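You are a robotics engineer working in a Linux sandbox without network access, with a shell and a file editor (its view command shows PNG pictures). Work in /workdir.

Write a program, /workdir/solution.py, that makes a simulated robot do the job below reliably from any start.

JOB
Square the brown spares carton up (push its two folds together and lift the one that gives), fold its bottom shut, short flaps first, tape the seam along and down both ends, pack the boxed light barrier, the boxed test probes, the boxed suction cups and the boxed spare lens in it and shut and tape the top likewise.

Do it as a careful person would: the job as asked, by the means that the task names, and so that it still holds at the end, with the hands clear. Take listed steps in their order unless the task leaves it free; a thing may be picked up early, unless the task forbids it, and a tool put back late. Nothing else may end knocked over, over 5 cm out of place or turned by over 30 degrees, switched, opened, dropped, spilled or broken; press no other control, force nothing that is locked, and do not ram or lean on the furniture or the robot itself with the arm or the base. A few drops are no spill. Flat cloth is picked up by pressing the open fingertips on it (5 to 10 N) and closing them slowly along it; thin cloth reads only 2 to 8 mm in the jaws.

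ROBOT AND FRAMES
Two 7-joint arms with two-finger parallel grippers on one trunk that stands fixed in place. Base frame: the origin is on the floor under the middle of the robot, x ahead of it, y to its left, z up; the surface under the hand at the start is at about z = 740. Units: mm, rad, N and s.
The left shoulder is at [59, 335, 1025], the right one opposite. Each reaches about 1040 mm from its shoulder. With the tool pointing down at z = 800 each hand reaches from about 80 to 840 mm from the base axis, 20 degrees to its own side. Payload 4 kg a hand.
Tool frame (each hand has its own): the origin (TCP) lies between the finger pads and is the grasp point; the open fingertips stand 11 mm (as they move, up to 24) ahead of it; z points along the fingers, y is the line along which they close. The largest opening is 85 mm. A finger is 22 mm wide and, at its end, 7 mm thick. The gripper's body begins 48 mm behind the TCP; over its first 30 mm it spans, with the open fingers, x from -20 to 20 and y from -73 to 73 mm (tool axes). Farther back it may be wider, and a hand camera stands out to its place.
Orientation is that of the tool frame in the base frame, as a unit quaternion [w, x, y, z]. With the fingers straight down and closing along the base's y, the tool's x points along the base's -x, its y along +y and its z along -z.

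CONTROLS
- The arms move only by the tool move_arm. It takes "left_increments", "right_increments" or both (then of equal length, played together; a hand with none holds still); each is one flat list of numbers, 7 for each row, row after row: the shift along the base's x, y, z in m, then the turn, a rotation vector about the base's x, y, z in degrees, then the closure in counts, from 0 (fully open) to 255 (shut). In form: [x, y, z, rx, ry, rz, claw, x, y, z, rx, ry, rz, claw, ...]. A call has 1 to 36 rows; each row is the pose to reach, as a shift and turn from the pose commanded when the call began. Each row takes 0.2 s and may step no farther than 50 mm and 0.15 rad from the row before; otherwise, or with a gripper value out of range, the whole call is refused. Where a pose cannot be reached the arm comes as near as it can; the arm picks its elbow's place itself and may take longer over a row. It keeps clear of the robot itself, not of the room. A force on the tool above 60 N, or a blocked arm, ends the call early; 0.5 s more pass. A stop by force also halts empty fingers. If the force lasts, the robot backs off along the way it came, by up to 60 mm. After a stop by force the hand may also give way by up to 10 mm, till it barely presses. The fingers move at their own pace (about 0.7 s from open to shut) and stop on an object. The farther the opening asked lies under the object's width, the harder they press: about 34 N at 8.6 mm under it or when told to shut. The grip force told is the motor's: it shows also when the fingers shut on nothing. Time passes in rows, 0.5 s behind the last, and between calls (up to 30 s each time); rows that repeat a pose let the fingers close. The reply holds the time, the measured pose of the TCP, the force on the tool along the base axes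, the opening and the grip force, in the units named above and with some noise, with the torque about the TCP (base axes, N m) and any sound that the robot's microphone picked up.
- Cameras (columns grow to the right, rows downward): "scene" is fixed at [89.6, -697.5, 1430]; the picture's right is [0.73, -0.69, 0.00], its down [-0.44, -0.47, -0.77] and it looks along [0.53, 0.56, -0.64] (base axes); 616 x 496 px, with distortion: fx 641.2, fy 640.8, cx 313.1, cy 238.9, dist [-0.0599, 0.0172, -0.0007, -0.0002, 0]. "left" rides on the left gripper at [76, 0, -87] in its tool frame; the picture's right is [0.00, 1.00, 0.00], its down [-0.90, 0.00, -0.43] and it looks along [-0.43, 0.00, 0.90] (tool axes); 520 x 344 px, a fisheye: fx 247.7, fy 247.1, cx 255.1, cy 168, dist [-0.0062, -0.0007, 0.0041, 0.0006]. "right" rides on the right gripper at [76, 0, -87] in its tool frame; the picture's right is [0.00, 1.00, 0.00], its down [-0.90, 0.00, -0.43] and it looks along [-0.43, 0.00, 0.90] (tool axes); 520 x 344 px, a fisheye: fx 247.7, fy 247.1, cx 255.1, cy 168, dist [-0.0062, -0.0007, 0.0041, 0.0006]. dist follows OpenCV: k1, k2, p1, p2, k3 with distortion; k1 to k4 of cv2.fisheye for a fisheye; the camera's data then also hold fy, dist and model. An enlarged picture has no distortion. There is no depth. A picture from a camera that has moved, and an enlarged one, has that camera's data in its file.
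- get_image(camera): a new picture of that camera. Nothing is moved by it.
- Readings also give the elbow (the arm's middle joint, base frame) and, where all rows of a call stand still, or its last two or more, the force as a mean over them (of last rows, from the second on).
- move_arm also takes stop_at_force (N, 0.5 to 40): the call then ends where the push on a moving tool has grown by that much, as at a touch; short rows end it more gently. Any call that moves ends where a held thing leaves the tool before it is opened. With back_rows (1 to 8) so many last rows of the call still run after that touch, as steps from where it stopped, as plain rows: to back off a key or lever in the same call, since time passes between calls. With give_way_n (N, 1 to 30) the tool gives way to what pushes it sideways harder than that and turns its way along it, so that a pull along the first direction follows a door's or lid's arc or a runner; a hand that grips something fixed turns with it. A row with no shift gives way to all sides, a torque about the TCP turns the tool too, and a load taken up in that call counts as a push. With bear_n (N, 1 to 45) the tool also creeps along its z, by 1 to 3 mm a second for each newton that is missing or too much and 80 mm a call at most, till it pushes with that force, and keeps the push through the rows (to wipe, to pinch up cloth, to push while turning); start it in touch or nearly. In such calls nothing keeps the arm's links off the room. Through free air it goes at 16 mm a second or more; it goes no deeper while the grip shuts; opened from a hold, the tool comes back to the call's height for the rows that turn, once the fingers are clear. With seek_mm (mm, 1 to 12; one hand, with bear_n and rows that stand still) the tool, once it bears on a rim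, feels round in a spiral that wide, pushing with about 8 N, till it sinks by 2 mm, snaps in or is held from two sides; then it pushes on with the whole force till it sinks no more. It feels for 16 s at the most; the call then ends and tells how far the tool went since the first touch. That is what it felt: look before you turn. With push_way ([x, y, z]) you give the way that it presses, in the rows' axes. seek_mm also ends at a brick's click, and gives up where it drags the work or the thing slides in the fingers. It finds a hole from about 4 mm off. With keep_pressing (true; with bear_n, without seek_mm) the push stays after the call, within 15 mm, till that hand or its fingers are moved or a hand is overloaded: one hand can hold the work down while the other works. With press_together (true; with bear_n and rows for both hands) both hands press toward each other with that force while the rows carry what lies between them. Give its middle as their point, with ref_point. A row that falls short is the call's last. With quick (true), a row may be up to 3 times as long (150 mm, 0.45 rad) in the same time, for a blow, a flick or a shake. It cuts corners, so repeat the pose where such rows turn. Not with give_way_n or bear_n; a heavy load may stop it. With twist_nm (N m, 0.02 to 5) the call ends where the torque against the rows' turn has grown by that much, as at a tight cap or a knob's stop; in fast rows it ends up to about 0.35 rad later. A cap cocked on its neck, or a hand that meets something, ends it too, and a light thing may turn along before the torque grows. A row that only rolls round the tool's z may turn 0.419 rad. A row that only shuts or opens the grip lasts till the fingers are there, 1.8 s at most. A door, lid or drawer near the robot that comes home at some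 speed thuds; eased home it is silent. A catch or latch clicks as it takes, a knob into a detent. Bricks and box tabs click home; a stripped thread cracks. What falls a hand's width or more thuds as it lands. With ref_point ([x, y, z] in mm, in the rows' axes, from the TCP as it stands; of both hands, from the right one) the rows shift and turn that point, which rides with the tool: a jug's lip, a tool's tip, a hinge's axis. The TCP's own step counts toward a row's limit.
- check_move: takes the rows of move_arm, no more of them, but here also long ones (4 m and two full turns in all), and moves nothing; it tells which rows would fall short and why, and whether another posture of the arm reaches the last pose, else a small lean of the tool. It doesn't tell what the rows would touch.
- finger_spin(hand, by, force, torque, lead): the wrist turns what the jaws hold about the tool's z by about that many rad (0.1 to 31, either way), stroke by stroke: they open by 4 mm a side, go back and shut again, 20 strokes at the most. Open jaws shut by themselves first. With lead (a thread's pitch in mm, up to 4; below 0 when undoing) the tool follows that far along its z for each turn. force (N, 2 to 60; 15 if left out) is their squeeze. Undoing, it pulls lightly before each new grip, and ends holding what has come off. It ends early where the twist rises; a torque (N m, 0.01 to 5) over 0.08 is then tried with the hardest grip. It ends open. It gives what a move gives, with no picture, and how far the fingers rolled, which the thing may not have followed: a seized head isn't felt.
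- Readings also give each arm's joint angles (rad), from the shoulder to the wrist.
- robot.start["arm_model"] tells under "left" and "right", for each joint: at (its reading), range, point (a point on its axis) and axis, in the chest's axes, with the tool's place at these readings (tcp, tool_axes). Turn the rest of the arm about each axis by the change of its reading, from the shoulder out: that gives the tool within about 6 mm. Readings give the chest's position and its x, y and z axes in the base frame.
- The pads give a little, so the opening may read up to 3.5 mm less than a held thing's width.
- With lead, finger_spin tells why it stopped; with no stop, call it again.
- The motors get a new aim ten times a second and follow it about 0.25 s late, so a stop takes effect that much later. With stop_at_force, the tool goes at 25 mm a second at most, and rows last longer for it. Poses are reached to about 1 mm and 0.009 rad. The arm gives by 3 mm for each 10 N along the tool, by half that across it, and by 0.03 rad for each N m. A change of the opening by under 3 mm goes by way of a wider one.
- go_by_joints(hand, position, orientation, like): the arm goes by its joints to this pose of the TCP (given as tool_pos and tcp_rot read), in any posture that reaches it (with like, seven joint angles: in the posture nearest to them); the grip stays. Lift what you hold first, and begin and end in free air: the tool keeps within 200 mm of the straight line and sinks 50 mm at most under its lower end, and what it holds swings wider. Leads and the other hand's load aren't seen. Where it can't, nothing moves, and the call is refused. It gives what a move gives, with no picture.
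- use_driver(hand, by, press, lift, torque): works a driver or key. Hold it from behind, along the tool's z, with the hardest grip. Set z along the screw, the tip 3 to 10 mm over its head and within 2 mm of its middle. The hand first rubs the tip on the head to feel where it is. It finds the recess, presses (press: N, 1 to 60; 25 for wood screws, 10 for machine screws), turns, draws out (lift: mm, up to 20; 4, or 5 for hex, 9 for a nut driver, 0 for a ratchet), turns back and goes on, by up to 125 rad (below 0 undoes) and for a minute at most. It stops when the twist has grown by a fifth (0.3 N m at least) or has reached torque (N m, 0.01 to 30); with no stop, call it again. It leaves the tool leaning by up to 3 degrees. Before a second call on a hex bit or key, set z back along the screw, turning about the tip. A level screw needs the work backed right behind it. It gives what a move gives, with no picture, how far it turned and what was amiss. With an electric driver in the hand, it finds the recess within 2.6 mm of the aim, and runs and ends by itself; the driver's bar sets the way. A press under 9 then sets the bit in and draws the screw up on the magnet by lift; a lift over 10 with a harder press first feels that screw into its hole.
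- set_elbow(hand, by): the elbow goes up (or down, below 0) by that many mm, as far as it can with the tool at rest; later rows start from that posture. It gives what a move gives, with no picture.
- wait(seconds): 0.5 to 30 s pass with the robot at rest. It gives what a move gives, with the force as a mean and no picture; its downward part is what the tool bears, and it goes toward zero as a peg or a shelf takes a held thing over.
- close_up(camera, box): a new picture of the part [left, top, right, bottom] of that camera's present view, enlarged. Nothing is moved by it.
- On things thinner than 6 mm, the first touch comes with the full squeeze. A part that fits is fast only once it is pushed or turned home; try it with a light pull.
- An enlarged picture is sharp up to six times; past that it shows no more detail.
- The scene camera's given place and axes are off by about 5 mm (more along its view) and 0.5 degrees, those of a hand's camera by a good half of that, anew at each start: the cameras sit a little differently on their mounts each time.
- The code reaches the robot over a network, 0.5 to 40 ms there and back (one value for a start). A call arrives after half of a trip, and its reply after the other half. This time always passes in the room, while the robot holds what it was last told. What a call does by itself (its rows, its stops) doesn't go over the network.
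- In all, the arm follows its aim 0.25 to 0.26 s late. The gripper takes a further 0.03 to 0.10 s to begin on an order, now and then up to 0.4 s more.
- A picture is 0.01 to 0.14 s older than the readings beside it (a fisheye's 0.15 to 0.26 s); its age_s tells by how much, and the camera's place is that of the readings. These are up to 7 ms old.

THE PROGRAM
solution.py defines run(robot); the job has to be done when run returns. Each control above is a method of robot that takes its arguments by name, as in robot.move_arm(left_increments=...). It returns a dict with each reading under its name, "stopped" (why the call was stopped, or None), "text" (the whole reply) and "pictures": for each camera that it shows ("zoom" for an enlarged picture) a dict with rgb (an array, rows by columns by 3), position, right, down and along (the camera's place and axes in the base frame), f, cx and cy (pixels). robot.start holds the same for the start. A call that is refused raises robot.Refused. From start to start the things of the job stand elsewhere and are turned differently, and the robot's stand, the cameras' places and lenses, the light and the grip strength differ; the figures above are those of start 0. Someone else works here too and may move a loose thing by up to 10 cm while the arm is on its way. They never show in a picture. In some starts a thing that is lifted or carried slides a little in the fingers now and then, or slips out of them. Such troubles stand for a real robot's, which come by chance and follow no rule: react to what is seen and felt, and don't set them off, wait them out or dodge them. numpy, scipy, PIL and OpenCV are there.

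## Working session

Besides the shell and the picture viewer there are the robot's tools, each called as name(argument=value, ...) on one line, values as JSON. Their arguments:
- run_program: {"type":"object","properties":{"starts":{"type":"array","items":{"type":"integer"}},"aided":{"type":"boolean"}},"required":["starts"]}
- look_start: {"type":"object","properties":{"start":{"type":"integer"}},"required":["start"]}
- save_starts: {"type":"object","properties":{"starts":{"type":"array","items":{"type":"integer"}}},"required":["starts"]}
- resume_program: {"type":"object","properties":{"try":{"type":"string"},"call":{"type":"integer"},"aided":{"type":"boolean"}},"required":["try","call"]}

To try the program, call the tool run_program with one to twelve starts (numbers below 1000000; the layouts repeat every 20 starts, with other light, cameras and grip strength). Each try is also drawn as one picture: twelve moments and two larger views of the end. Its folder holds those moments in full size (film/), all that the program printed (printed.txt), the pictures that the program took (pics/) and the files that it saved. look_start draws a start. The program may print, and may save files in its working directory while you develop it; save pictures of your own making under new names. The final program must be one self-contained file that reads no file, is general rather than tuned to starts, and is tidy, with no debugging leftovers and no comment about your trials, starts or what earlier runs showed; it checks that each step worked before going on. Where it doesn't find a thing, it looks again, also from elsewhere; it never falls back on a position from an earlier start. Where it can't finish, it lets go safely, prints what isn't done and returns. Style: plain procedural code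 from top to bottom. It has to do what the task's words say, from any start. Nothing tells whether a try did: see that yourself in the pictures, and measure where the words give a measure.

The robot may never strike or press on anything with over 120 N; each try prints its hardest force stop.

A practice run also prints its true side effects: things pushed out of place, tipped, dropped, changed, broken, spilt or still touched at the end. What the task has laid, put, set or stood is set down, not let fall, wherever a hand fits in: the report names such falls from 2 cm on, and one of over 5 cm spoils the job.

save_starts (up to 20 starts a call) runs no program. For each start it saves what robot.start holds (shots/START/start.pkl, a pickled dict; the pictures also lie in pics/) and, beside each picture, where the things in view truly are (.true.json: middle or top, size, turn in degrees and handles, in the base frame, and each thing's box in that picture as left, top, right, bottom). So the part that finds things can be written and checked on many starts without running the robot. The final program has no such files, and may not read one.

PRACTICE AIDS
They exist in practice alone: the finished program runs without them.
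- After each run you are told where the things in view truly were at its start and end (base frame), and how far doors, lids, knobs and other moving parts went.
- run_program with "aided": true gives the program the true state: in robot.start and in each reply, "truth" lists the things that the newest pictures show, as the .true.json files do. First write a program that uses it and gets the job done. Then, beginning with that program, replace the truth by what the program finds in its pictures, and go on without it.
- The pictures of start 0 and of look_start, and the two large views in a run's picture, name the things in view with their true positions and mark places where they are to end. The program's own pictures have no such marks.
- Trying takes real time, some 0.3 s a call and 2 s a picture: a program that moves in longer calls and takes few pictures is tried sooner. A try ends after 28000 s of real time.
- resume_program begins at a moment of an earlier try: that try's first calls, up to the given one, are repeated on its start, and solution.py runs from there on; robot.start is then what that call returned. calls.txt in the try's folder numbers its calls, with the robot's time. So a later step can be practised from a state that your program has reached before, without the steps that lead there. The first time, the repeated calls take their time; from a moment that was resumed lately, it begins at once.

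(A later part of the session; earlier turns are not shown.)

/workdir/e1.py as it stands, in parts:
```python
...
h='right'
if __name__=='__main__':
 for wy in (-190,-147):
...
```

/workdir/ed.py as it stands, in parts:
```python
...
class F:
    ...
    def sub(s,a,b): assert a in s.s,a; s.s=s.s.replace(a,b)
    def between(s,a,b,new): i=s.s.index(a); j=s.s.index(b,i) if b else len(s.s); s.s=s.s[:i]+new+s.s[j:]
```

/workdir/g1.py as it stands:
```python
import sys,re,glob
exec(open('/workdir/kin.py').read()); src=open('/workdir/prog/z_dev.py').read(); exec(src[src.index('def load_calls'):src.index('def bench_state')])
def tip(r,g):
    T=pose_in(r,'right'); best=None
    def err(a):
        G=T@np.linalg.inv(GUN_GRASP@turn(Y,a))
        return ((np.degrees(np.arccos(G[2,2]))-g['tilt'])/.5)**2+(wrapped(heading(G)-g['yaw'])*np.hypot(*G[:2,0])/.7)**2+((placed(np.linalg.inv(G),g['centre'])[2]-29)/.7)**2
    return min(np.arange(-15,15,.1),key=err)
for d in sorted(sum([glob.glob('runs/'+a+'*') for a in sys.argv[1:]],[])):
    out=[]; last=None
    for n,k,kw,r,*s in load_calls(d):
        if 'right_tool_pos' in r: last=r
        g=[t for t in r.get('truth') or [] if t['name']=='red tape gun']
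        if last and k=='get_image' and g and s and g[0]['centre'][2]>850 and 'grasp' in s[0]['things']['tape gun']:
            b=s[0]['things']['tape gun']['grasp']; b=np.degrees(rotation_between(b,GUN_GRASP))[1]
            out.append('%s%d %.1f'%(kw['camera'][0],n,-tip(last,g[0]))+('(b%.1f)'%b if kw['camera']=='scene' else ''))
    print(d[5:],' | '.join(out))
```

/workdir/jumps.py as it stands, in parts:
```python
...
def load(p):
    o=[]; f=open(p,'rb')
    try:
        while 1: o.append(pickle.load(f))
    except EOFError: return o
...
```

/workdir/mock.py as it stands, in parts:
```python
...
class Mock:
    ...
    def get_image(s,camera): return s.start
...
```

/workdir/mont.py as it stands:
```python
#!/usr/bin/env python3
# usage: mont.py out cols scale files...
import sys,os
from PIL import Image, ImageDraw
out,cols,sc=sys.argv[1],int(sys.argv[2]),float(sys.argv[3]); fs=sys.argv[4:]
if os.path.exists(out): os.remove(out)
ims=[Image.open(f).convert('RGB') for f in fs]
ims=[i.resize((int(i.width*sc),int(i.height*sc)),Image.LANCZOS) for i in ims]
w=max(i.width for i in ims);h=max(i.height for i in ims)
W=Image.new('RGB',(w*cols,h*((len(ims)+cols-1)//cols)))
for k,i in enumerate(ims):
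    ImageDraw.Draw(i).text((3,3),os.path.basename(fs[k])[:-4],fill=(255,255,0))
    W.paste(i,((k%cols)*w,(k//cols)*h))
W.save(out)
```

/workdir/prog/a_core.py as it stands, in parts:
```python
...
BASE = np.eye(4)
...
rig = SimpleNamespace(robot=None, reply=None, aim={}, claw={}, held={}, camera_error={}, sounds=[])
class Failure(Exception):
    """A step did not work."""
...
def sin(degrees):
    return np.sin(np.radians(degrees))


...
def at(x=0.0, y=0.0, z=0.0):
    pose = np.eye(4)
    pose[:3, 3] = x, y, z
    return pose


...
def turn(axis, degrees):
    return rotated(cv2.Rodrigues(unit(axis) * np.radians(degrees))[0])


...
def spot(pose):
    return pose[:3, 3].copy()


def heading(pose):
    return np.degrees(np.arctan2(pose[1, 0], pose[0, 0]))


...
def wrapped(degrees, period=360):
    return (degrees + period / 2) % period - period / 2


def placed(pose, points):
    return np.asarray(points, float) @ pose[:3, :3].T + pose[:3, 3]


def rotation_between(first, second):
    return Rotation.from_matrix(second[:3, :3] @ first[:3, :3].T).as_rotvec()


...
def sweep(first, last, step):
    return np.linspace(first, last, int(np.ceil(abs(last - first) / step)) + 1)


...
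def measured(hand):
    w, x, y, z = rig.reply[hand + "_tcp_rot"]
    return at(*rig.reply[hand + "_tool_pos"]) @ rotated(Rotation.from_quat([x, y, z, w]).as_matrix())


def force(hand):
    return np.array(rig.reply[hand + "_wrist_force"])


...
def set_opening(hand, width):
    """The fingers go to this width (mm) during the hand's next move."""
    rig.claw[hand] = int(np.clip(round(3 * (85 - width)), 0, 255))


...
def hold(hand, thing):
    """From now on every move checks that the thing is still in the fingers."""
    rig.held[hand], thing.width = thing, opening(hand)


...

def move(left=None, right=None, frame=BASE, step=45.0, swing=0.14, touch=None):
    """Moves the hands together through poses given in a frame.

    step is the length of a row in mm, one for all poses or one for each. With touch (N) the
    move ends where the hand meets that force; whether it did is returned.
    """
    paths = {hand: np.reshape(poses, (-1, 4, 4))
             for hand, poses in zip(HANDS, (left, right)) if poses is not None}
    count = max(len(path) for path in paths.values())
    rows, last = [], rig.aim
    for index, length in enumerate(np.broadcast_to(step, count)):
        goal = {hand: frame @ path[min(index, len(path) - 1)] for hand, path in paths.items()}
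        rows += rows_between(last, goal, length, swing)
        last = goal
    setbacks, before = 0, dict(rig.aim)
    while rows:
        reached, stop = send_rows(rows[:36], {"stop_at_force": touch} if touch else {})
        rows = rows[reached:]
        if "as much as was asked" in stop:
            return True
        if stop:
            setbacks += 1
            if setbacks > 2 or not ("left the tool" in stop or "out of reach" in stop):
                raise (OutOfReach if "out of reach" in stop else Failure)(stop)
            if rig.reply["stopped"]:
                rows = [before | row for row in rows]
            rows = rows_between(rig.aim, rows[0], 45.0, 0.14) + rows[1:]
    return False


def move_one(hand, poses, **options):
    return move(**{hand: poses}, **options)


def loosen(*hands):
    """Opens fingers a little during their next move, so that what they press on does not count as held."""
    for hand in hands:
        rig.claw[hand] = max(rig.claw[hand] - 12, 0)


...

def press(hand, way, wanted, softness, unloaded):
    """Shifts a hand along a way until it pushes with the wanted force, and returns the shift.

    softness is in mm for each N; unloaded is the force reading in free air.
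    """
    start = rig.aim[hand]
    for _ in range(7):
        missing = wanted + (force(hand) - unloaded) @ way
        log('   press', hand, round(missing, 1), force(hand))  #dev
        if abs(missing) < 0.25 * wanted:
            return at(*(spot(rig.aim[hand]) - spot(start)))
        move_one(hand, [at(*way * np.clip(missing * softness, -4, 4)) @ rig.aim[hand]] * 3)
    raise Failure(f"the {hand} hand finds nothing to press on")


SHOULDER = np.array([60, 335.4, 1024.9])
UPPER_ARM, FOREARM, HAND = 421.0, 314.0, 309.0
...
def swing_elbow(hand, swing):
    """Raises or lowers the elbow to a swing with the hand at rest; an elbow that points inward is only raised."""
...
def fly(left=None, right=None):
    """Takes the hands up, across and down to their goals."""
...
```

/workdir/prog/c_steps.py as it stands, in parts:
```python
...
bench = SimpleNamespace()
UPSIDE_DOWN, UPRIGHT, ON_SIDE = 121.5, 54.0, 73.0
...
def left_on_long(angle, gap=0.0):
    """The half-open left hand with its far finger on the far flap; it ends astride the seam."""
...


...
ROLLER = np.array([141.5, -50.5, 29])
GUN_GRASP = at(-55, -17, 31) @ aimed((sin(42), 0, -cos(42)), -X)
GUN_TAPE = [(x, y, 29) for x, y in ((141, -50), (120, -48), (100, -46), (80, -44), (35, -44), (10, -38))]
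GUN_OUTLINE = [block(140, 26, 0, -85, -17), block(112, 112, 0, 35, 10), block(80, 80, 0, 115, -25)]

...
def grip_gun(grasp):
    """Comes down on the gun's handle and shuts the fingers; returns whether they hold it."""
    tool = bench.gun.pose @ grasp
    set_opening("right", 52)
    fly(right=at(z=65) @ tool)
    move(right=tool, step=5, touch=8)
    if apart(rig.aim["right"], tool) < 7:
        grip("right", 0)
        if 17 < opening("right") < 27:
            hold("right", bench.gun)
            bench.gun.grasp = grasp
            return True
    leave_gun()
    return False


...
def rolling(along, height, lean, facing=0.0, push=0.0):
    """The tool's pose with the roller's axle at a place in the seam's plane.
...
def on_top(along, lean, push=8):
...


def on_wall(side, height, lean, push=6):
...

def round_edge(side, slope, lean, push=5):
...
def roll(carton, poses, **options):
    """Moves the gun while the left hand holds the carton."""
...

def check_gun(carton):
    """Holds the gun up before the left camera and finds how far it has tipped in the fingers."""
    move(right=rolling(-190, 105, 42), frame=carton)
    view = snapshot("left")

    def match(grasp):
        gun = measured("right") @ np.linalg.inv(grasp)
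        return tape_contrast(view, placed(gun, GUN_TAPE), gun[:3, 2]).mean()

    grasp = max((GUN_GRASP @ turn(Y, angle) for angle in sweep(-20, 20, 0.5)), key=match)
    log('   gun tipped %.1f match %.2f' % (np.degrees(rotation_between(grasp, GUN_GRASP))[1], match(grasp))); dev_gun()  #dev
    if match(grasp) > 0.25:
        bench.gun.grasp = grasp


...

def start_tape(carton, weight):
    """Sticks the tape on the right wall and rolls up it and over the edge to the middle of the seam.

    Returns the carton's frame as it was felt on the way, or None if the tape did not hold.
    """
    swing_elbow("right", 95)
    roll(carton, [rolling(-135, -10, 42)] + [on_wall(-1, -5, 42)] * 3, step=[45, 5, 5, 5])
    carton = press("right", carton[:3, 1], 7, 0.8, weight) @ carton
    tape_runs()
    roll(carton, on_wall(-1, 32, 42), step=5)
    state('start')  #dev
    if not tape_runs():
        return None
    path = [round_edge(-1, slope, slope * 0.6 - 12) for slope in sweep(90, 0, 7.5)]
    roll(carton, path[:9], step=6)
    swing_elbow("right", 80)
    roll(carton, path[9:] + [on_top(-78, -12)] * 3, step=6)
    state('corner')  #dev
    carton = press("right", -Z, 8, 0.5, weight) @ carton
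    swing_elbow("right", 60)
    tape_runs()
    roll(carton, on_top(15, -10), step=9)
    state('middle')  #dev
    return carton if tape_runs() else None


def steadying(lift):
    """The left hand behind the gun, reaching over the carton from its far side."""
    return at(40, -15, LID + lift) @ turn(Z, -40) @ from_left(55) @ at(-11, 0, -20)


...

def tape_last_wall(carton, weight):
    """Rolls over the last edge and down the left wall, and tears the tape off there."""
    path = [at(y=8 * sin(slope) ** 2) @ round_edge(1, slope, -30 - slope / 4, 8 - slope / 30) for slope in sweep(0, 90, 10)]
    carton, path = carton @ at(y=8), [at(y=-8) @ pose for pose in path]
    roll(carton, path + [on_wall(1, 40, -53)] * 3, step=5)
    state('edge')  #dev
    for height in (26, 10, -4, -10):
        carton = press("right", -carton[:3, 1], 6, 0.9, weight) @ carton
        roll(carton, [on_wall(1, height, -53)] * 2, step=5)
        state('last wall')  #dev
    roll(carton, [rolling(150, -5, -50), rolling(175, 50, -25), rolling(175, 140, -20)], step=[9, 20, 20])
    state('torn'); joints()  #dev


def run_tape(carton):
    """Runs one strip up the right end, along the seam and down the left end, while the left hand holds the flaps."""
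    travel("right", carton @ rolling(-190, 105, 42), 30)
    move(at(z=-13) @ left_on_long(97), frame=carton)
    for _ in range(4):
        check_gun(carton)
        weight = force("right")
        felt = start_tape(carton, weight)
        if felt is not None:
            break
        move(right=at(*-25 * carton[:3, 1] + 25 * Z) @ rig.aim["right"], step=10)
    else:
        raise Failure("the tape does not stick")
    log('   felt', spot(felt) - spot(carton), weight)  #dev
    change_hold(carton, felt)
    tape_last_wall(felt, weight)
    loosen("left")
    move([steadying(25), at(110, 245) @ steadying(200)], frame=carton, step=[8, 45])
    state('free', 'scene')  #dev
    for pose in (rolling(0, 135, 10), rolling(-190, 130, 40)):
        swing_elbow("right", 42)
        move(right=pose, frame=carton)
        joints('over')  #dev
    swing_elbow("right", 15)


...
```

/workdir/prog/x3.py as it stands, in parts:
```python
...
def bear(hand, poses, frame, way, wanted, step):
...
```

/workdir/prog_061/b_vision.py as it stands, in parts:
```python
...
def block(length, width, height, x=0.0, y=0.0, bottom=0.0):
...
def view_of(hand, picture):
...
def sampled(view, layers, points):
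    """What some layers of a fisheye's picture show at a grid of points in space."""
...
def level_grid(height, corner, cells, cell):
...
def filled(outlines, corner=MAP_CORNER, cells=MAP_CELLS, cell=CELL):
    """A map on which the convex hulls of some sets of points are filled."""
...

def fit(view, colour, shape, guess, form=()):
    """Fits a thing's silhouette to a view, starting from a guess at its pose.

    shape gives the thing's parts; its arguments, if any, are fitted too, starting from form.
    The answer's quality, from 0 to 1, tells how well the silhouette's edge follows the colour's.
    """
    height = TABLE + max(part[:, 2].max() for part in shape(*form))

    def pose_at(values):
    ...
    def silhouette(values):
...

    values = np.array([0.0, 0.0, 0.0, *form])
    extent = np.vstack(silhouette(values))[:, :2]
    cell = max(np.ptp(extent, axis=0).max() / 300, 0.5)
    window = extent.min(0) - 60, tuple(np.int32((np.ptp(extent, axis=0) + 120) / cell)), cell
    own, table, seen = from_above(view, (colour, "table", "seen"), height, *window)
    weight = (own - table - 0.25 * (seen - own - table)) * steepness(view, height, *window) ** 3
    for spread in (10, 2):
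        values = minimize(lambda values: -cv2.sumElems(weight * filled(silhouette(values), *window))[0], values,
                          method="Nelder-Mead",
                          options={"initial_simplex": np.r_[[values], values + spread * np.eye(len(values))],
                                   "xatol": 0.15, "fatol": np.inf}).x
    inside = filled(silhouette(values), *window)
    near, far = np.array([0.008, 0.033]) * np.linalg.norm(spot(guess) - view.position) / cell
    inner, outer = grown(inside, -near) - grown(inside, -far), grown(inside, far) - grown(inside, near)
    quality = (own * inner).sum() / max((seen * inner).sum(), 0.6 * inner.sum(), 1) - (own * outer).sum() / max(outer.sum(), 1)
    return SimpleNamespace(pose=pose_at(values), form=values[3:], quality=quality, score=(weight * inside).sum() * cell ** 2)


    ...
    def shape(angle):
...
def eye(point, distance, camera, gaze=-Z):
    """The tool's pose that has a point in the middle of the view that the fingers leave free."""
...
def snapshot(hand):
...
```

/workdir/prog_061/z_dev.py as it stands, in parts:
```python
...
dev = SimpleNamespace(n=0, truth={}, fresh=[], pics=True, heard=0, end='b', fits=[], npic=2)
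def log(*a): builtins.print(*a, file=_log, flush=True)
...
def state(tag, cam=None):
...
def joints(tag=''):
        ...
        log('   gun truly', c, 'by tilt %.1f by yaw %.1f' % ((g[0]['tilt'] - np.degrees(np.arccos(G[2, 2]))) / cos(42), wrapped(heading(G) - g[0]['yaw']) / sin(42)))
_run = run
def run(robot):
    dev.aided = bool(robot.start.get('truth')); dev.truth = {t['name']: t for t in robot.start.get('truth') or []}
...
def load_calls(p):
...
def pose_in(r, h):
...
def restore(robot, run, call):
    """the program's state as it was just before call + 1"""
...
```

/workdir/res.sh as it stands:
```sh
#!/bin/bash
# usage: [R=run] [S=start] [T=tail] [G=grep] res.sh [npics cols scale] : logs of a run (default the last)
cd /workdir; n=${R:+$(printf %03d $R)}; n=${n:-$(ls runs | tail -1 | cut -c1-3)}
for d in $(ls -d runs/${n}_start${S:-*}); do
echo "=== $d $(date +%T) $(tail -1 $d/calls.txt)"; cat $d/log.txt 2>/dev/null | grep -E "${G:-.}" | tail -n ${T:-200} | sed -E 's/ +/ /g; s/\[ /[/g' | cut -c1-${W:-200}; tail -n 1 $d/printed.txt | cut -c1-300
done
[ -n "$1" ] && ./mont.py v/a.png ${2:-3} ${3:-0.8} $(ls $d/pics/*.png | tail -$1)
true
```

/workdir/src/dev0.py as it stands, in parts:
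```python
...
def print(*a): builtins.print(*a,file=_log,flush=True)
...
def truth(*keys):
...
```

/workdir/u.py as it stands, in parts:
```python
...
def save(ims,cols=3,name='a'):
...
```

```bash
cd /workdir; ./res.sh; ./mont.py v/a.png 4 0.7 runs/071_start113/pics/*right.png
```

```text
=== runs/071_start113 15:19:40 411 899.1 s get_image
0 [-3.4 8.9 6.1] [0.99, 0.13, 0.13]
 truly carton [-0. 3.8 0. ] -0.4326880299367648 gun -92.0 86 believed -79.6 90.4 [1.1 -0.3 32.6] roller [-1.5 71. 65.2]
8 [-4.8 8.5 6.3] [0.82, 0.39, -0.08]
 truly carton [-0. 3.8 0. ] -0.4326880299367648 gun -98.0 85 believed -81.3 89.8 [1.5 -1.3 34.5] roller [2.8 68.9 65.8]
16 [-3.1 6.7 4.8] [0.69, 0.27, -0.05]
 truly carton [-0. 3.8 0. ] -0.4326880299367648 gun -107.0 82 believed -81.3 90.0 [-0. -2.4 37. ] roller [12. 68.3 63.9]
24 [-3. 5.8 4. ] [0.64, 0.36, -0.12]
 truly carton [-0. 3.8 0. ] -0.4326880299367648 gun -114.0 79 believed -82.0 89.8 [-1.2 -2.9 39.2] roller [19.6 67.4 63. ]
8 [-0.5 1.5 -0.9] [0.1, 0.05, -0.03]
 truly carton [-0. 3.8 0. ] -0.4326880299367648 gun -105.0 81 believed -81.7 89.9 [-1.1 0.4 36.7] roller [7. 56.3 61.1]
-8 [0.4 -0.3 -1.5] [0.06, -0.02, 0.02]
 truly carton [-0. 3.8 0. ] -0.4326880299367648 gun -105.0 81 believed -81.4 90.1 [-1.1 0.7 36.6] roller [-8.8 56.6 61.1]
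-16 [0.4 0.6 -1.2] [0.0, -0.04, 0.06]
 truly carton [-0. 3.8 0. ] -0.4326880299367648 gun -105.0 81 believed -81.1 90.2 [-1.4 -0.2 36.8] roller [-16.4 55.6 61.1]
-24 [0. -0.6 -0.7] [0.0, 0.02, 0.01]
 truly carton [-0. 3.8 0. ] -0.4326880299367648 gun -105.0 81 believed -81.4 90.1 [-1.4 0.4 36.8] roller [-23.9 55.2 60.9]
-32 [0.4 0.2 -1.6] [0.06, -0.04, 0.02]
 truly carton [-0. 4.8 0. ] -0.4326880299367648 gun -105.0 81 believed -81.1 90.2 [-1.2 0.1 37. ] roller [-31.7 54.1 61.2]
-40 [-0.1 0.8 0. ] [0.09, 0.0, -0.01]
 truly carton [-0. 4.8 0. ] -0.4326880299367648 gun -105.0 81 believed -81.3 90.1 [-1.2 -0.2 36.5] roller [-40.4 54.3 61.3]
```

View /workdir/v/a.png

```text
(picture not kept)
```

```bash
cd /workdir; cat kin.py | head -20; cat runs/071_start113/pics/422_right.json; ls runs/071_start113/pics | head -8; cat runs/071_start113/pics/424_scene.true.json 2>/dev/null | head -30
```

```text
exec(open('/workdir/u.py').read()); exec(open('/workdir/prog/c_steps.py').read()); exec(open('/workdir/fk.py').read())
np.set_printoptions(precision=1,suppress=True,linewidth=200)
def setq(h,q):
    T,P,A=forward_kinematics(h,q); x,y,z,w=Rotation.from_matrix(T[:3,:3]).as_quat()
    rig.reply=dict(rig.reply or {},**{h+'_joint angles':q,h+'_elbow':P[3],h+'_tcp_rot':[w,x,y,z],h+'_tool_pos':spot(T)}); rig.aim[h]=T
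def show(h,tag):
    P=forward_kinematics(h,rig.reply[h+'_joint angles'])[1]
    print('   %-8s'%tag,np.degrees(rig.reply[h+'_joint angles']).round().astype(int),'sw %.0f'%elbow_swing(h),'elbow',P[3].round(),'wrist',P[5].round())
def walk(h,P,tag=None):
    Q=[]
    for p in P:
        for row in rows_between(rig.aim,{h:p},45,.14):
            setq(h,joints_after(h,[row[h]])); Q.append(np.r_[np.degrees(rig.reply[h+'_joint angles']),elbow_swing(h)])
    if tag: show(h,tag)
    return np.array(Q)
def lift(h,tag=None,lim=15):
    q=np.array(rig.reply[h+'_joint angles']); T0=rig.aim[h]
    for _ in range(90):
        T,P,A=forward_kinematics(h,q); J=np.r_[np.cross(A,spot(T)-P).T/300,A.T]; n=np.linalg.svd(J)[2][-1]; g=np.cross(A[:3],P[3]-P[:3])[:,2]@n[:3]
        way=unit(P[5]-P[1]); up=unit(Z-way*way[2]); e=P[3]-P[1]
{"position": [422.2, 12.5, 1159.7], "right": [0.1474, -0.9112, 0.3848], "down": [-0.9071, -0.2796, -0.3147], "along": [0.3943, -0.3027, -0.8677], "f": 247.7, "cx": 255.1, "cy": 168.0, "fy": 247.1, "dist": [-0.0062, -0.0007, 0.0041, 0.0006], "model": "fisheye", "age_s": 0.204}422_right.json
422_right.png
423_scene.json
423_scene.png
426_right.json
426_right.png
427_scene.json
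427_scene.png
```

```bash
cd /workdir; cat u.py | head -20; cat > h1.py <<'E'
import sys,re,glob,json
from PIL import Image
exec(open('/workdir/kin.py').read()); src=open('/workdir/prog/z_dev.py').read(); exec(src[src.index('def load_calls'):src.index('def bench_state')])
src=open('/workdir/g1.py').read(); exec(src[src.index('def tip'):src.index('for d in')])
def data(d):
    out=[];last=None;pics=sorted(glob.glob(d+'/pics/*_right.png'));k0=0;cur=None
    for n,k,kw,r,*s in load_calls(d):
        if 'right_tool_pos' in r: last=r
        if k=='get_image' and kw['camera']=='right':
            p=pics[k0];k0+=1; pic=json.load(open(p[:-3]+'json')); pic['rgb']=np.array(Image.open(p).convert('RGB')); cur=(pic,last,s[0]['err']['right'])
        g=[t for t in r.get('truth') or [] if t['name']=='red tape gun']
        if k=='get_image' and kw['camera']=='scene' and cur and g: out.append((*cur,tip(last,g[0]),g[0])); cur=None
    return out
D=data('runs/070_start113')+data('runs/071_start113')
W=np.array([-1.0,-0.8]),(200,90),0.01
def weight(pic,r,err):
    rig.reply=r; rig.camera_error['right']=err; v=view_of('right',pic)
    grid=level_grid(1,*W)@v.axes+v.position
    red,seen=sampled(v,[v.masks['red']|0,np.ones(pic['rgb'].shape[:2])],grid)
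    return v,(2*red-1)*seen
def hull(end,wy,z0,z1,rad):
    pts=[]
    for x,sx in((end+rad,-1),(-40,1)):
      for sy in(-1,1):
        for z,sz in((z0+rad,-1),(z1-rad,1)):
          for d in np.array([(1,0,0),(0,1,0),(0,0,1),(.7,.7,0),(.7,0,.7),(0,.7,.7),(.58,.58,.58)]):
            pts.append((x+sx*rad*d[0],-17+sy*(wy-rad+rad*d[1]),z+sz*rad*d[2]))
    return np.array(pts)
def sil(v,r,H,g):
    rays=(placed(pose_in(r,'right')@np.linalg.inv(g),H)-v.position)@v.axes.T
    return filled([rays/rays[:,2:]],*W)
if __name__=='__main__':
  V=[weight(p,r,e) for p,r,e,t,g in D]
  print([round(d[3],1) for d in D], D[0][2])
  use=[0,1,6,7]
  def cost(x): return -sum((V[i][1]*sil(V[i][0],D[i][1],hull(*x[:5]),at(y=x[5])@GUN_GRASP@turn(Y,D[i][3]))).sum() for i in use)
  x=np.array([-152,10.5,16,42,3,0.])
  for _ in range(3): x=minimize(cost,x,method='Nelder-Mead',options=dict(initial_simplex=np.r_[[x],x+2*np.eye(6)])).x
  print(x,cost(x),sum(np.maximum(V[i][1],0).sum() for i in use))
  ims=[]
  for (v,w),d in zip(V,D):
    for H in (hull(*x[:5]),):
        f=lambda a:-(w*sil(v,d[1],H,at(a[1],a[2])@GUN_GRASP@turn(Y,a[0]))).sum()
        a=np.zeros(3)
        for s in (4,1): a=minimize(f,a,method='Nelder-Mead',options=dict(initial_simplex=np.r_[[a],a+s*np.eye(3)])).x
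        print(round(d[3],1),a,round(-f(a)/np.maximum(w,0).sum(),3))
    ims.append(np.dstack([w>0,sil(v,d[1],H,at(a[1],a[2])@GUN_GRASP@turn(Y,a[0])),w*0])*255)
  Image.fromarray(np.uint8(np.vstack([np.hstack(ims[:4]),np.hstack(ims[4:8])]))).resize((1200,270)).save('v/a.png')
E
python3 h1.py
```

```text
# offline helpers on top of prog/
import os,json,glob,pickle,time
from PIL import Image
for f in ('a_core','b_vision'): exec(open(f'/workdir/prog/{f}.py').read())
np.set_printoptions(precision=1,suppress=True,linewidth=200)
def loadpic(f):
    im=json.load(open(f[:-4]+'.json')); im['rgb']=np.array(Image.open(f).convert('RGB')); return im
def mkview(im,err=(0,0,0)):
    ax=np.array([im['right'],im['down'],im['along']])
    return SimpleNamespace(picture=im,axes=ax,position=np.array(im['position'])+err,masks=colour_masks(im['rgb']))
def proj(view,P):
    r=(np.asarray(P,float)-view.position)@view.axes.T; rad=np.hypot(r[:,0],r[:,1])+1e-9; a=np.arctan2(rad,r[:,2]); p=view.picture
    s=a*np.polyval([*p['dist'][::-1],1],a*a)/rad
    return np.c_[p['f']*s*r[:,0]+p['cx'],p['fy']*s*r[:,1]+p['cy']]
def draw(img,view,parts,pose,sc=1,col=(255,0,255)):
    for part in parts:
        P=placed(pose,part); h=P[:,2].max(); r=P-view.position; Q=view.position+r*(h-view.position[2])/r[:,2:]
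        H=Q[cv2.convexHull(np.float32(Q[:,:2]),returnPoints=False).ravel()]
        D=np.vstack([np.linspace(a,b,12) for a,b in zip(H,np.roll(H,-1,0))])
        cv2.polylines(img,[np.int32(((proj(view,D)+.5)*sc-.5)*16)],True,col,1,cv2.LINE_AA,4)
[np.float64(0.4), np.float64(1.5), np.float64(2.7), np.float64(6.1), np.float64(8.9), np.float64(6.5), np.float64(6.5), np.float64(6.7), np.float64(6.6), np.float64(6.7), np.float64(6.5)] [-1.3  0.5  0. ]
[-152.7    9.7   16.7   41.5    4.7   -1.7] -19885.574 22606.025
0.4 [ 1.8 -1.8 -0.4] 0.934
1.5 [ 2.1 -0.8 -3.3] 0.899
2.7 [ 2.7 -0.6 -4. ] 0.888
6.1 [ 5.9 -1.2 -5.3] 0.936
8.9 [ 8.7 -0.3 -5.6] 0.897
6.5 [ 6.4 -0.2 -1.8] 0.958
6.5 [ 6.6  0.3 -1.7] 0.955
6.7 [ 6.5 -0.  -1.5] 0.954
6.6 [ 6.4  0.5 -1.4] 0.955
6.7 [ 6.4  0.  -1.8] 0.953
6.5 [ 6.5  0.1 -1.5] 0.953
```

View /workdir/v/a.png

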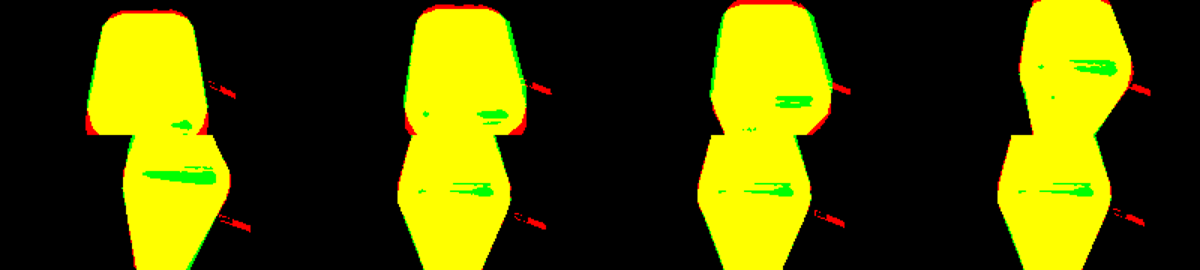

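```bash
cd /workdir; R=62 S='11[38]' G='^(start|corner|middle|alone|steady|edge|last|torn)|press|felt|tipped' W=120 T=44 ./res.sh | cut -c1-110
```

```text
=== runs/062_start113 15:46:15 643 1404.4 s go_by_joints
start t1087 #474 F [0.2 4.9 22.9] [0.9 -3. -4.5] w 86 22 
 gun tipped 1.5 match 0.86
 press right 1.9 [1.1 -4.5 -4. ]
 press right -0.4 [1.5 -6.7 -3.7]
start t1173 #517 F [-1.7 5.1 23.9] [-0.1 -1.6 -3.8] w 65 22 
 gun tipped 2.0 match 0.84
 press right 5.1 [0.7 -2.1 -4.8]
 press right 3.0 [1.4 -4.1 -4.6]
 press right 1.4 [1.5 -5.7 -3.9]
start t1186 #525 F [-1.2 4.8 25.1] [-0.4 -0.6 -4.9] w 74 22 
 gun tipped 2.0 match 0.84
 press right 6.6 [0.6 0. -3.1]
 press right 6.9 [0.3 0.3 -4.8]
 press right 3.6 [1.5 -2.8 -4.1]
 press right 1.5 [2. -4.9 -3.4]
start t1201 #534 F [-2.2 4.8 24.3] [-0.3 -1.5 -4.5] w 81 22 
 gun tipped 2.0 match 0.82
 press right 7.6 [0.5 0. -3. ]
 press right 7.1 [0.1 -0.6 -4. ]
 press right 7.1 [0.3 -0.5 -5.2]
 press right 4.8 [0.9 -2.8 -3.2]
 press right 2.4 [1.3 -5.1 -4.2]
 press right 2.2 [1.9 -5.2 -4. ]
 press right 0.5 [1.2 -7.1 -3.5]
start t1218 #546 F [-0.7 3. 22.5] [0.4 -2.6 -3.8] w 86 22 
 gun tipped 2.5 match 0.91
 press right 1.5 [1. -5.4 -2.8]
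start t1305 #588 F [-2. 6.4 25.1] [0.5 -2. -5. ] w 65 22 
 gun tipped 2.5 match 0.82
 press right 4.8 [1.3 -2.3 -4.8]
 press right 1.7 [1.1 -5.5 -3.7]
start t1317 #595 F [-0.9 4.5 23.5] [-0.3 -1.8 -4.1] w 74 22 
 gun tipped 3.0 match 0.79
 press right 6.4 [1. -0.3 -4.7]
 press right 2.3 [2.1 -4.2 -4. ]
 press right 0.9 [2. -5.7 -4.1]
start t1330 #603 F [-1.5 4.6 24.5] [1.2 -3.8 -4.8] w 82 22 
 gun tipped 3.0 match 0.85
 press right 7.3 [-0.5 0.3 -4.5]
 press right 4.8 [1.1 -1.9 -3.1]
 press right 2.3 [0.8 -4.5 -3.6]
 press right 1.8 [1.2 -5. -3.4]
 press right 0.1 [1.6 -6.6 -3.2]
start t1345 #613 F [-2.6 4.4 25.5] [0.4 -3. -3.9] w 86 22 
Stopped: the tape does not go on. Not done: tape the top.
=== runs/062_start118 15:46:15 462 985.5 s go_by_joints
 press right -1.1 [-0.4 -1.4 5. ]
middle t402 #193 F [-2.6 3.3 22.6] [-0.1 -0.1 3.5] w 77 22 {'rip': 2}
 felt [-0.4 1.5 0. ] [0. -0.6 -4.1]
alone t413 #196 F [0.5 -0.3 -0.3] [-0.3 -0.8 3.3] w 79 22 {'rip': 3}
steady t418 #198 F [-0.3 -1.5 24.8] [0.9 -1.1 3.4] w 57 22 
edge t428 #200 F [0.2 -2.5 23. ] [-1.8 3.2 -3.9] w 62 22 {'rip': 1}
 press right 1.9 [-1.8 3.2 -3.9]
 press right 1.6 [-1.2 3.6 -4.5]
 press right -0.1 [-1.6 5.3 -3.7]
last wall t433 #203 F [0.2 -3.6 24.1] [-1. 0. -4.1] w 66 22 
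 press right 5.2 [-1. 0. -4.1]
 press right 3.2 [-1.2 2. -3.3]
 press right -0.4 [-1.4 5.7 -3.7]
last wall t437 #206 F [0.5 -6.5 22.7] [-0.1 0.7 -4. ] w 70 22 {'rip': 1}
 press right 4.7 [-0.1 0.7 -4. ]
 press right 2.5 [-0.5 2.9 -3.4]
 press right 0.2 [-2.1 4.8 -3.5]
last wall t441 #209 F [2. -5.6 23.2] [-0.3 1.5 -4.2] w 74 23 
torn t446 #210 F [0.2 -2.3 23.6] [1.1 -0.3 -3.7] w 78 22 {'snap': 1}
 gun tipped 0.0 match 0.85
 press right 0.6 [0.4 -5.5 -3.3]
start t837 #398 F [-2.9 -0.6 21.3] [1.2 -4.9 -3.6] w 64 22 {'rip': 1, 'snap': 1}
corner t851 #401 F [-2.2 -0.8 23.4] [0.3 0.8 -4.3] w 72 22 
 press right 8.2 [0.3 0.8 -4.3]
 press right -0.5 [-0.3 -0.3 4.4]
middle t862 #406 F [-5.7 1.7 23. ] [0.5 -1.2 3.7] w 77 22 {'rip': 2}
 felt [0. 0. -4.] [0.3 1. -4.1]
alone t875 #410 F [-0.2 -0.3 -0.6] [0.1 0. 3.6] w 79 22 {'rip': 2}
steady t880 #412 F [0.2 -5.7 20.5] [-0.7 -0.1 4.5] w 57 22 
edge t888 #414 F [-0.5 -5.3 21.7] [-0.9 3.1 -4.6] w 61 22 {'rip': 1}
 press right 3.7 [-0.9 3.1 -4.6]
 press right 2.1 [-0.9 4.8 -5.2]
 press right 2.4 [-1.4 4.4 -2.7]
 press right -0.4 [-1.4 7.2 -3.9]
last wall t894 #418 F [0.4 -6.5 20.3] [-0.8 2.3 -3.5] w 64 22 {'rip': 2}
 press right 4.5 [-0.8 2.3 -3.5]
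 press right 2.4 [-1.1 4.4 -3.3]
 press right 0.8 [-1.2 6. -3.8]
last wall t899 #421 F [-0.9 -4.1 21.2] [-0.2 0.1 -3.7] w 69 22 {'rip': 1}
 press right 6.8 [-0.2 0.1 -3.7]
 press right 2.8 [-0.3 4.1 -3.8]
 press right 1.3 [-0.3 5.7 -3.7]
last wall t904 #424 F [-2.7 -3.5 20.2] [-0.6 2.6 -3.8] w 74 22 {'rip': 1, 'snap': 1}
torn t909 #425 F [-0.8 -1.8 21.4] [-0.1 0.3 -4.9] w 78 22 {'snap': 1}
The carton is packed, shut and taped.
```

```bash
cd /workdir; cp -r prog prog_070; cat ed.py; cat > e1.py <<'E'
from ed import F
with F('prog/a_core.py') as f:
    f.sub("def move(left=None, right=None, frame=BASE, step=45.0, swing=0.14, touch=None):","def move(left=None, right=None, frame=BASE, step=45.0, swing=0.14, touch=None, **options):")
    f.sub('''{"stop_at_force": touch} if touch else {})''','''{"stop_at_force": touch} if touch else options)''')
    f.between("def press(hand, way","SHOULDER = np",'''def bear(hand, poses, frame, way, push, step):
    """Moves a hand through poses in a frame while it pushes along a way with a force.

    Returns the frame, shifted as far as the hand has had to creep for that.
    """
    move_one(hand, poses, frame=frame, step=step, bear_n=push, push_way=way.tolist())
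    creep = (spot(measured(hand)) - spot(rig.aim[hand])) @ way + 0.2 * push
    rig.aim[hand] = at(*creep * way) @ rig.aim[hand]
    log('   bear %.1f' % creep, force('left'), force(hand), rig.sounds)  #dev
    if creep > 25:
        raise Failure(f"the {hand} hand finds nothing to press on")
    return at(*creep * way) @ frame


''')
with F('prog/c_steps.py') as f:
    f.sub('''GUN_OUTLINE = [''','''GUN_HANDLE = np.vstack([block(110 - 2 * x, 21 - 2 * y, 42 - z, -98, -17, 16 + z)
                        for x, y, z in ((0, 4, 4), (4, 0, 4), (4, 4, 0), (1.7, 1.7, 1.7))])
GUN_OUTLINE = [''')
    f.sub('''def check_gun(carton):''','''def handle_tip():
    """How far the gun is tipped in the fingers, going by its handle's outline in the right camera."""
    view = snapshot("right")
    window = np.array([-1.0, -0.8]), (200, 88), 0.01
    red, = sampled(view, [view.masks["red"]], level_grid(1, *window) @ view.axes + view.position)

    def mismatch(values):
        gun = measured("right") @ np.linalg.inv(at(*values[1:]) @ GUN_GRASP @ turn(Y, values[0]))
        rays = (placed(gun, GUN_HANDLE) - view.position) @ view.axes.T
        return ((0.5 - red) * filled([rays / rays[:, 2:]], *window)).sum()

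    values = min(((tip, 0, 0) for tip in range(-16, 17, 2)), key=mismatch)
    for spread in (3, 1):
        values = refined(mismatch, values, spread)
    dev_tip(values)  #dev
    return values[0]


def straighten_gun(way):
    """If the gun has turned in the fingers, eases the roller off against a way and sets it back on the seam."""
    gun, pressed = bench.gun, rig.aim["right"]
    turned = handle_tip() - gun.tip
    if abs(turned) > 1:
        eased = at(*-9 * way) @ pressed
        move(right=[eased, eased @ turn(Y, turned), pressed @ turn(Y, turned)], step=4, swing=0.02)
        gun.grasp, gun.tip = gun.grasp @ turn(Y, turned), gun.tip + turned
        handle_tip()  #dev


def check_gun(carton):''')
    f.sub('''        bench.gun.grasp = grasp


def tape_runs''','''        bench.gun.grasp = grasp
    bench.gun.tip = handle_tip()


def tape_runs''')
    f.between("def start_tape(","def steadying(",'''def start_tape(carton):
    """Sticks the tape on the right wall and rolls up it and over the edge to the middle of the seam.

    Returns the carton's frame as it was felt on the way, or None if the tape did not hold.
    """
    swing_elbow("right", 95)
    tape_runs()
    roll(carton, [rolling(-135, -10, 42), on_wall(-1, -5, 42)], step=[45, 5])
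    carton = bear("right", [on_wall(-1, -5, 42)] * 5 + [on_wall(-1, 32, 42)], carton, carton[:3, 1], 7, step=4)
    state('start'); handle_tip()  #dev
    if not tape_runs():
        return None
    path = [round_edge(-1, slope, slope * 0.6 - 12) for slope in sweep(90, 0, 7.5)]
    roll(carton, path[:9], step=6)
    swing_elbow("right", 80)
    roll(carton, path[9:] + [on_top(-78, -12)], step=6)
    state('corner')  #dev
    straighten_gun(-Z)
    carton = bear("right", [on_top(-78, -12)] * 6, carton, -Z, 8, step=6)
    swing_elbow("right", 60)
    tape_runs()
    roll(carton, on_top(15, -10), step=9)
    state('middle')  #dev
    straighten_gun(-Z)
    return carton if tape_runs() else None


''')
    f.between("def tape_last_wall(","def run_tape(",'''def tape_last_wall(carton):
    """Rolls over the last edge and down the left wall, and tears the tape off there."""
    inward = -carton[:3, 1]
    straighten_gun(-Z)
    path = [at(y=8 * sin(slope) ** 2) @ round_edge(1, slope, -30 - slope / 4, 8 - slope / 30) for slope in sweep(0, 90, 10)]
    roll(carton, path + [at(y=8) @ on_wall(1, 40, -53)], step=5)
    state('edge')  #dev
    straighten_gun(inward)
    carton = bear("right", [on_wall(1, 40, -53)] * 7 + [on_wall(1, -10, -53)] * 3, carton @ at(y=8), inward, 7, step=4)
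    state('last wall'); handle_tip()  #dev
    roll(carton, [rolling(150, -5, -50), rolling(175, 50, -25), rolling(175, 140, -20)], step=[9, 20, 20])
    state('torn'); joints()  #dev


''')
    f.sub('''        weight = force("right")
        felt = start_tape(carton, weight)''','''        felt = start_tape(carton)''')
    f.sub("spot(carton), weight)","spot(carton))")
    f.sub("tape_last_wall(felt, weight)","tape_last_wall(felt)")
with F('prog/b_vision.py') as f:
    f.between('''        values = minimize(lambda values''','''    inside = filled(silhouette(values)''','''        values = refined(lambda values: -cv2.sumElems(weight * filled(silhouette(values), *window))[0], values, spread)
''')
    f.sub('''def fit(view, colour''','''def refined(cost, values, spread):
    simplex = np.r_[[values], values + spread * np.eye(len(values))]
    return minimize(cost, values, method="Nelder-Mead", options={"initial_simplex": simplex, "xatol": 0.15, "fatol": np.inf}).x


def fit(view, colour''')
with F('prog/z_dev.py') as f:
    f.sub("_run = run\n",'''def dev_tip(values):
    s = ''
    if dev.aided:
        rig.robot.get_image(camera='scene'); g = [t for t in dev.fresh if t['name'] == 'red tape gun']; c = dev.truth['brown spares carton']
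        if g:
            g = g[0]
            def err(a):
                G = measured('right') @ np.linalg.inv(GUN_GRASP @ turn(Y, a))
                return ((np.degrees(np.arccos(G[2, 2])) - g['tilt']) / .5) ** 2 + (wrapped(heading(G) - g['yaw']) * np.hypot(*G[:2, 0]) / .7) ** 2 + ((placed(np.linalg.inv(G), g['centre'])[2] - 29) / .7) ** 2
            a = min(np.arange(-15, 15, .1), key=err); G = measured('right') @ np.linalg.inv(GUN_GRASP @ turn(Y, a))
            C = at(*c['centre'][:2], 0) @ turn(Z, heading(bench.carton.pose) + wrapped(c['yaw'] - heading(bench.carton.pose), 90))
            C = min((C @ at(s * 71.5) for s in (1, -1)), key=lambda P: np.linalg.norm(spot(P)[:2] - spot(bench.carton.pose)[:2]))
            s = 'true %.1f roller %s carton %s' % (a, placed(np.linalg.inv(C) @ G, ROLLER)[:2], placed(np.linalg.inv(bench.carton.pose), spot(C))[:2])
    log('   tip', values, 'believed %.1f' % -np.degrees(rotation_between(bench.gun.grasp, GUN_GRASP))[1], s)
_run = run
''')
E
python3 e1.py; cat > prog/x1.py <<'E'
def run(robot):
    restore(robot, '062_start113', 370)
    dev.truth = {}; rig.robot.get_image(camera='scene')
    carton = bench.carton.pose @ at(z=UPRIGHT)
    bench.gun.tip = -3 + 1.0
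    tape_last_wall(carton)
    loosen("left")
    move([steadying(25), at(110, 245) @ steadying(200)], frame=carton, step=[8, 45])
    rig.robot.close_up(camera='scene', box=[200, 150, 400, 310])
    for pose in (rolling(0, 135, 10), rolling(-190, 130, 40)):
        swing_elbow("right", 42)
        move(right=pose, frame=carton)
    swing_elbow("right", 15)
    set_opening("left", 55)
    fly(carton @ at(z=40) @ left_on_long(97))
    move(at(z=-7) @ left_on_long(97), frame=carton, step=8)
    run_tape(carton)
E
./mk.sh a_core.py b_vision.py c_steps.py z_dev.py x1.py
```

```text
# edit helper: with F('prog/x.py') as f: f.sub(a,b); f.between(a,b,new)
class F:
    def __init__(s,p): s.p='/workdir/'+p; s.s=open(s.p).read()
    def __enter__(s): return s
    def __exit__(s,t,*a):
        if not t: open(s.p,'w').write(s.s)
    def sub(s,a,b): assert a in s.s,a; s.s=s.s.replace(a,b)
    def between(s,a,b,new): i=s.s.index(a); j=s.s.index(b,i) if b else len(s.s); s.s=s.s[:i]+new+s.s[j:]
```

resume_program(try="062_start113", call=370, aided=true)

```text
start 113: the program ran to its end; ended at 1049 s after 98 calls; force stops 0; side effects: sp gun is still touched; picture: runs/072_start113/film.png
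truly, at the start (base frame, mm): brown spares carton middle [437.0, -36.0, 742.0], turned -99.0 degrees; boxed light barrier middle [398.0, 217.0, 756.0], turned -121.0 degrees; brown spares carton inside top [393.0, -29.0, 813.0], turned -99.0 degrees; boxed test probes middle [505.0, 209.0, 753.0], turned 63.0 degrees; boxed suction cups middle [536.0, 292.0, 757.0], turned -175.0 degrees; boxed spare lens middle [603.0, 203.0, 760.0], turned -148.0 degrees; cream tape roll middle [650.0, 400.0, 764.0], turned -90.0 degrees; brown spares carton left wall middle [442.0, -7.0, 748.0], turned to 2.0 degrees (shut 90.0, open 0.0); cream tape roll middle [380.0, 410.0, 764.0], turned -90.0 degrees; brown spares carton left top flap middle [523.0, -19.0, 748.0], turned to 0.0 degrees (shut 90.0, open 0.0); brown spares carton front top flap middle [522.0, -50.0, 742.0], turned to 0.0 degrees (shut 90.0, open 0.0); brown spares carton back wall middle [416.0, -175.0, 751.0], turned to 178.0 degrees (shut 90.0, open 0.0); brown spares carton back top flap middle [501.0, -188.0, 751.0], turned to 0.0 degrees (shut 90.0, open 0.0); brown spares carton left bottom flap middle [360.0, 6.0, 748.0], turned to 0.0 degrees (shut 90.0, open 0.0); brown spares carton front bottom flap middle [352.0, -23.0, 742.0], turned to 0.0 degrees (shut 90.0, open 0.0); brown spares carton right wall middle [411.0, -204.0, 744.0], turned to 2.0 degrees (shut 90.0, open 0.0)
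truly, at the end (base frame, mm): brown spares carton middle [529.0, -133.0, 792.0], turned -82.0 degrees; red tape gun middle [512.0, -464.0, 998.0], turned 95.0 degrees; brown spares carton left top flap middle [450.0, -79.0, 839.0], turned to 90.0 degrees (shut 90.0, open 0.0); brown tape roll middle [410.0, -610.0, 764.0], turned -90.0 degrees; brown tape roll middle [630.0, -610.0, 764.0], turned -90.0 degrees; brown spares carton left wall middle [444.0, -44.0, 792.0], turned to 88.4 degrees (shut 90.0, open 0.0); brown spares carton front top flap middle [494.0, -138.0, 843.0], turned to 90.3 degrees (shut 90.0, open 0.0); brown spares carton right top flap middle [467.0, -211.0, 839.0], turned to 90.0 degrees (shut 90.0, open 0.0); leaflet middle [803.0, -29.0, 873.0], turned -86.0 degrees; brown spares carton right wall middle [473.0, -246.0, 792.0], turned to 88.4 degrees (shut 90.0, open 0.0); brown spares carton back top flap middle [423.0, -152.0, 843.0], turned to 90.1 degrees (shut 90.0, open 0.0); cream tape roll middle [650.0, 400.0, 764.0], turned -90.0 degrees; brown spares carton back wall middle [388.0, -157.0, 792.0], turned to 91.6 degrees (shut 90.0, open 0.0)
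truly, parts that move: brown spares carton left wall turns from 90 (shut) to 0 (open) degrees: 2 at the start, 2 to 88.5 on the way, 88.4 at the end; brown spares carton left top flap turns from 90 (shut) to 0 (open) degrees: 0 at the start, 0 to 90 on the way, 90 at the end; brown spares carton front top flap turns from 90 (shut) to 0 (open) degrees: 0 at the start, 0 to 90.4 on the way, 90.3 at the end; brown spares carton back wall turns from 90 (shut) to 0 (open) degrees: 178 at the start, 91.5 to 178 on the way, 91.6 at the end; brown spares carton back top flap turns from 90 (shut) to 0 (open) degrees: 0 at the start, 0 to 90.3 on the way, 90.1 at the end; brown spares carton left bottom flap turns from 90 (shut) to 0 (open) degrees: 0 at the start, 0 to 0 on the way, 0 at the end; brown spares carton front bottom flap turns from 90 (shut) to 0 (open) degrees: 0 at the start, 0 to 0 on the way, 0 at the end; brown spares carton right wall turns from 90 (shut) to 0 (open) degrees: 2 at the start, 2 to 88.5 on the way, 88.4 at the end
```

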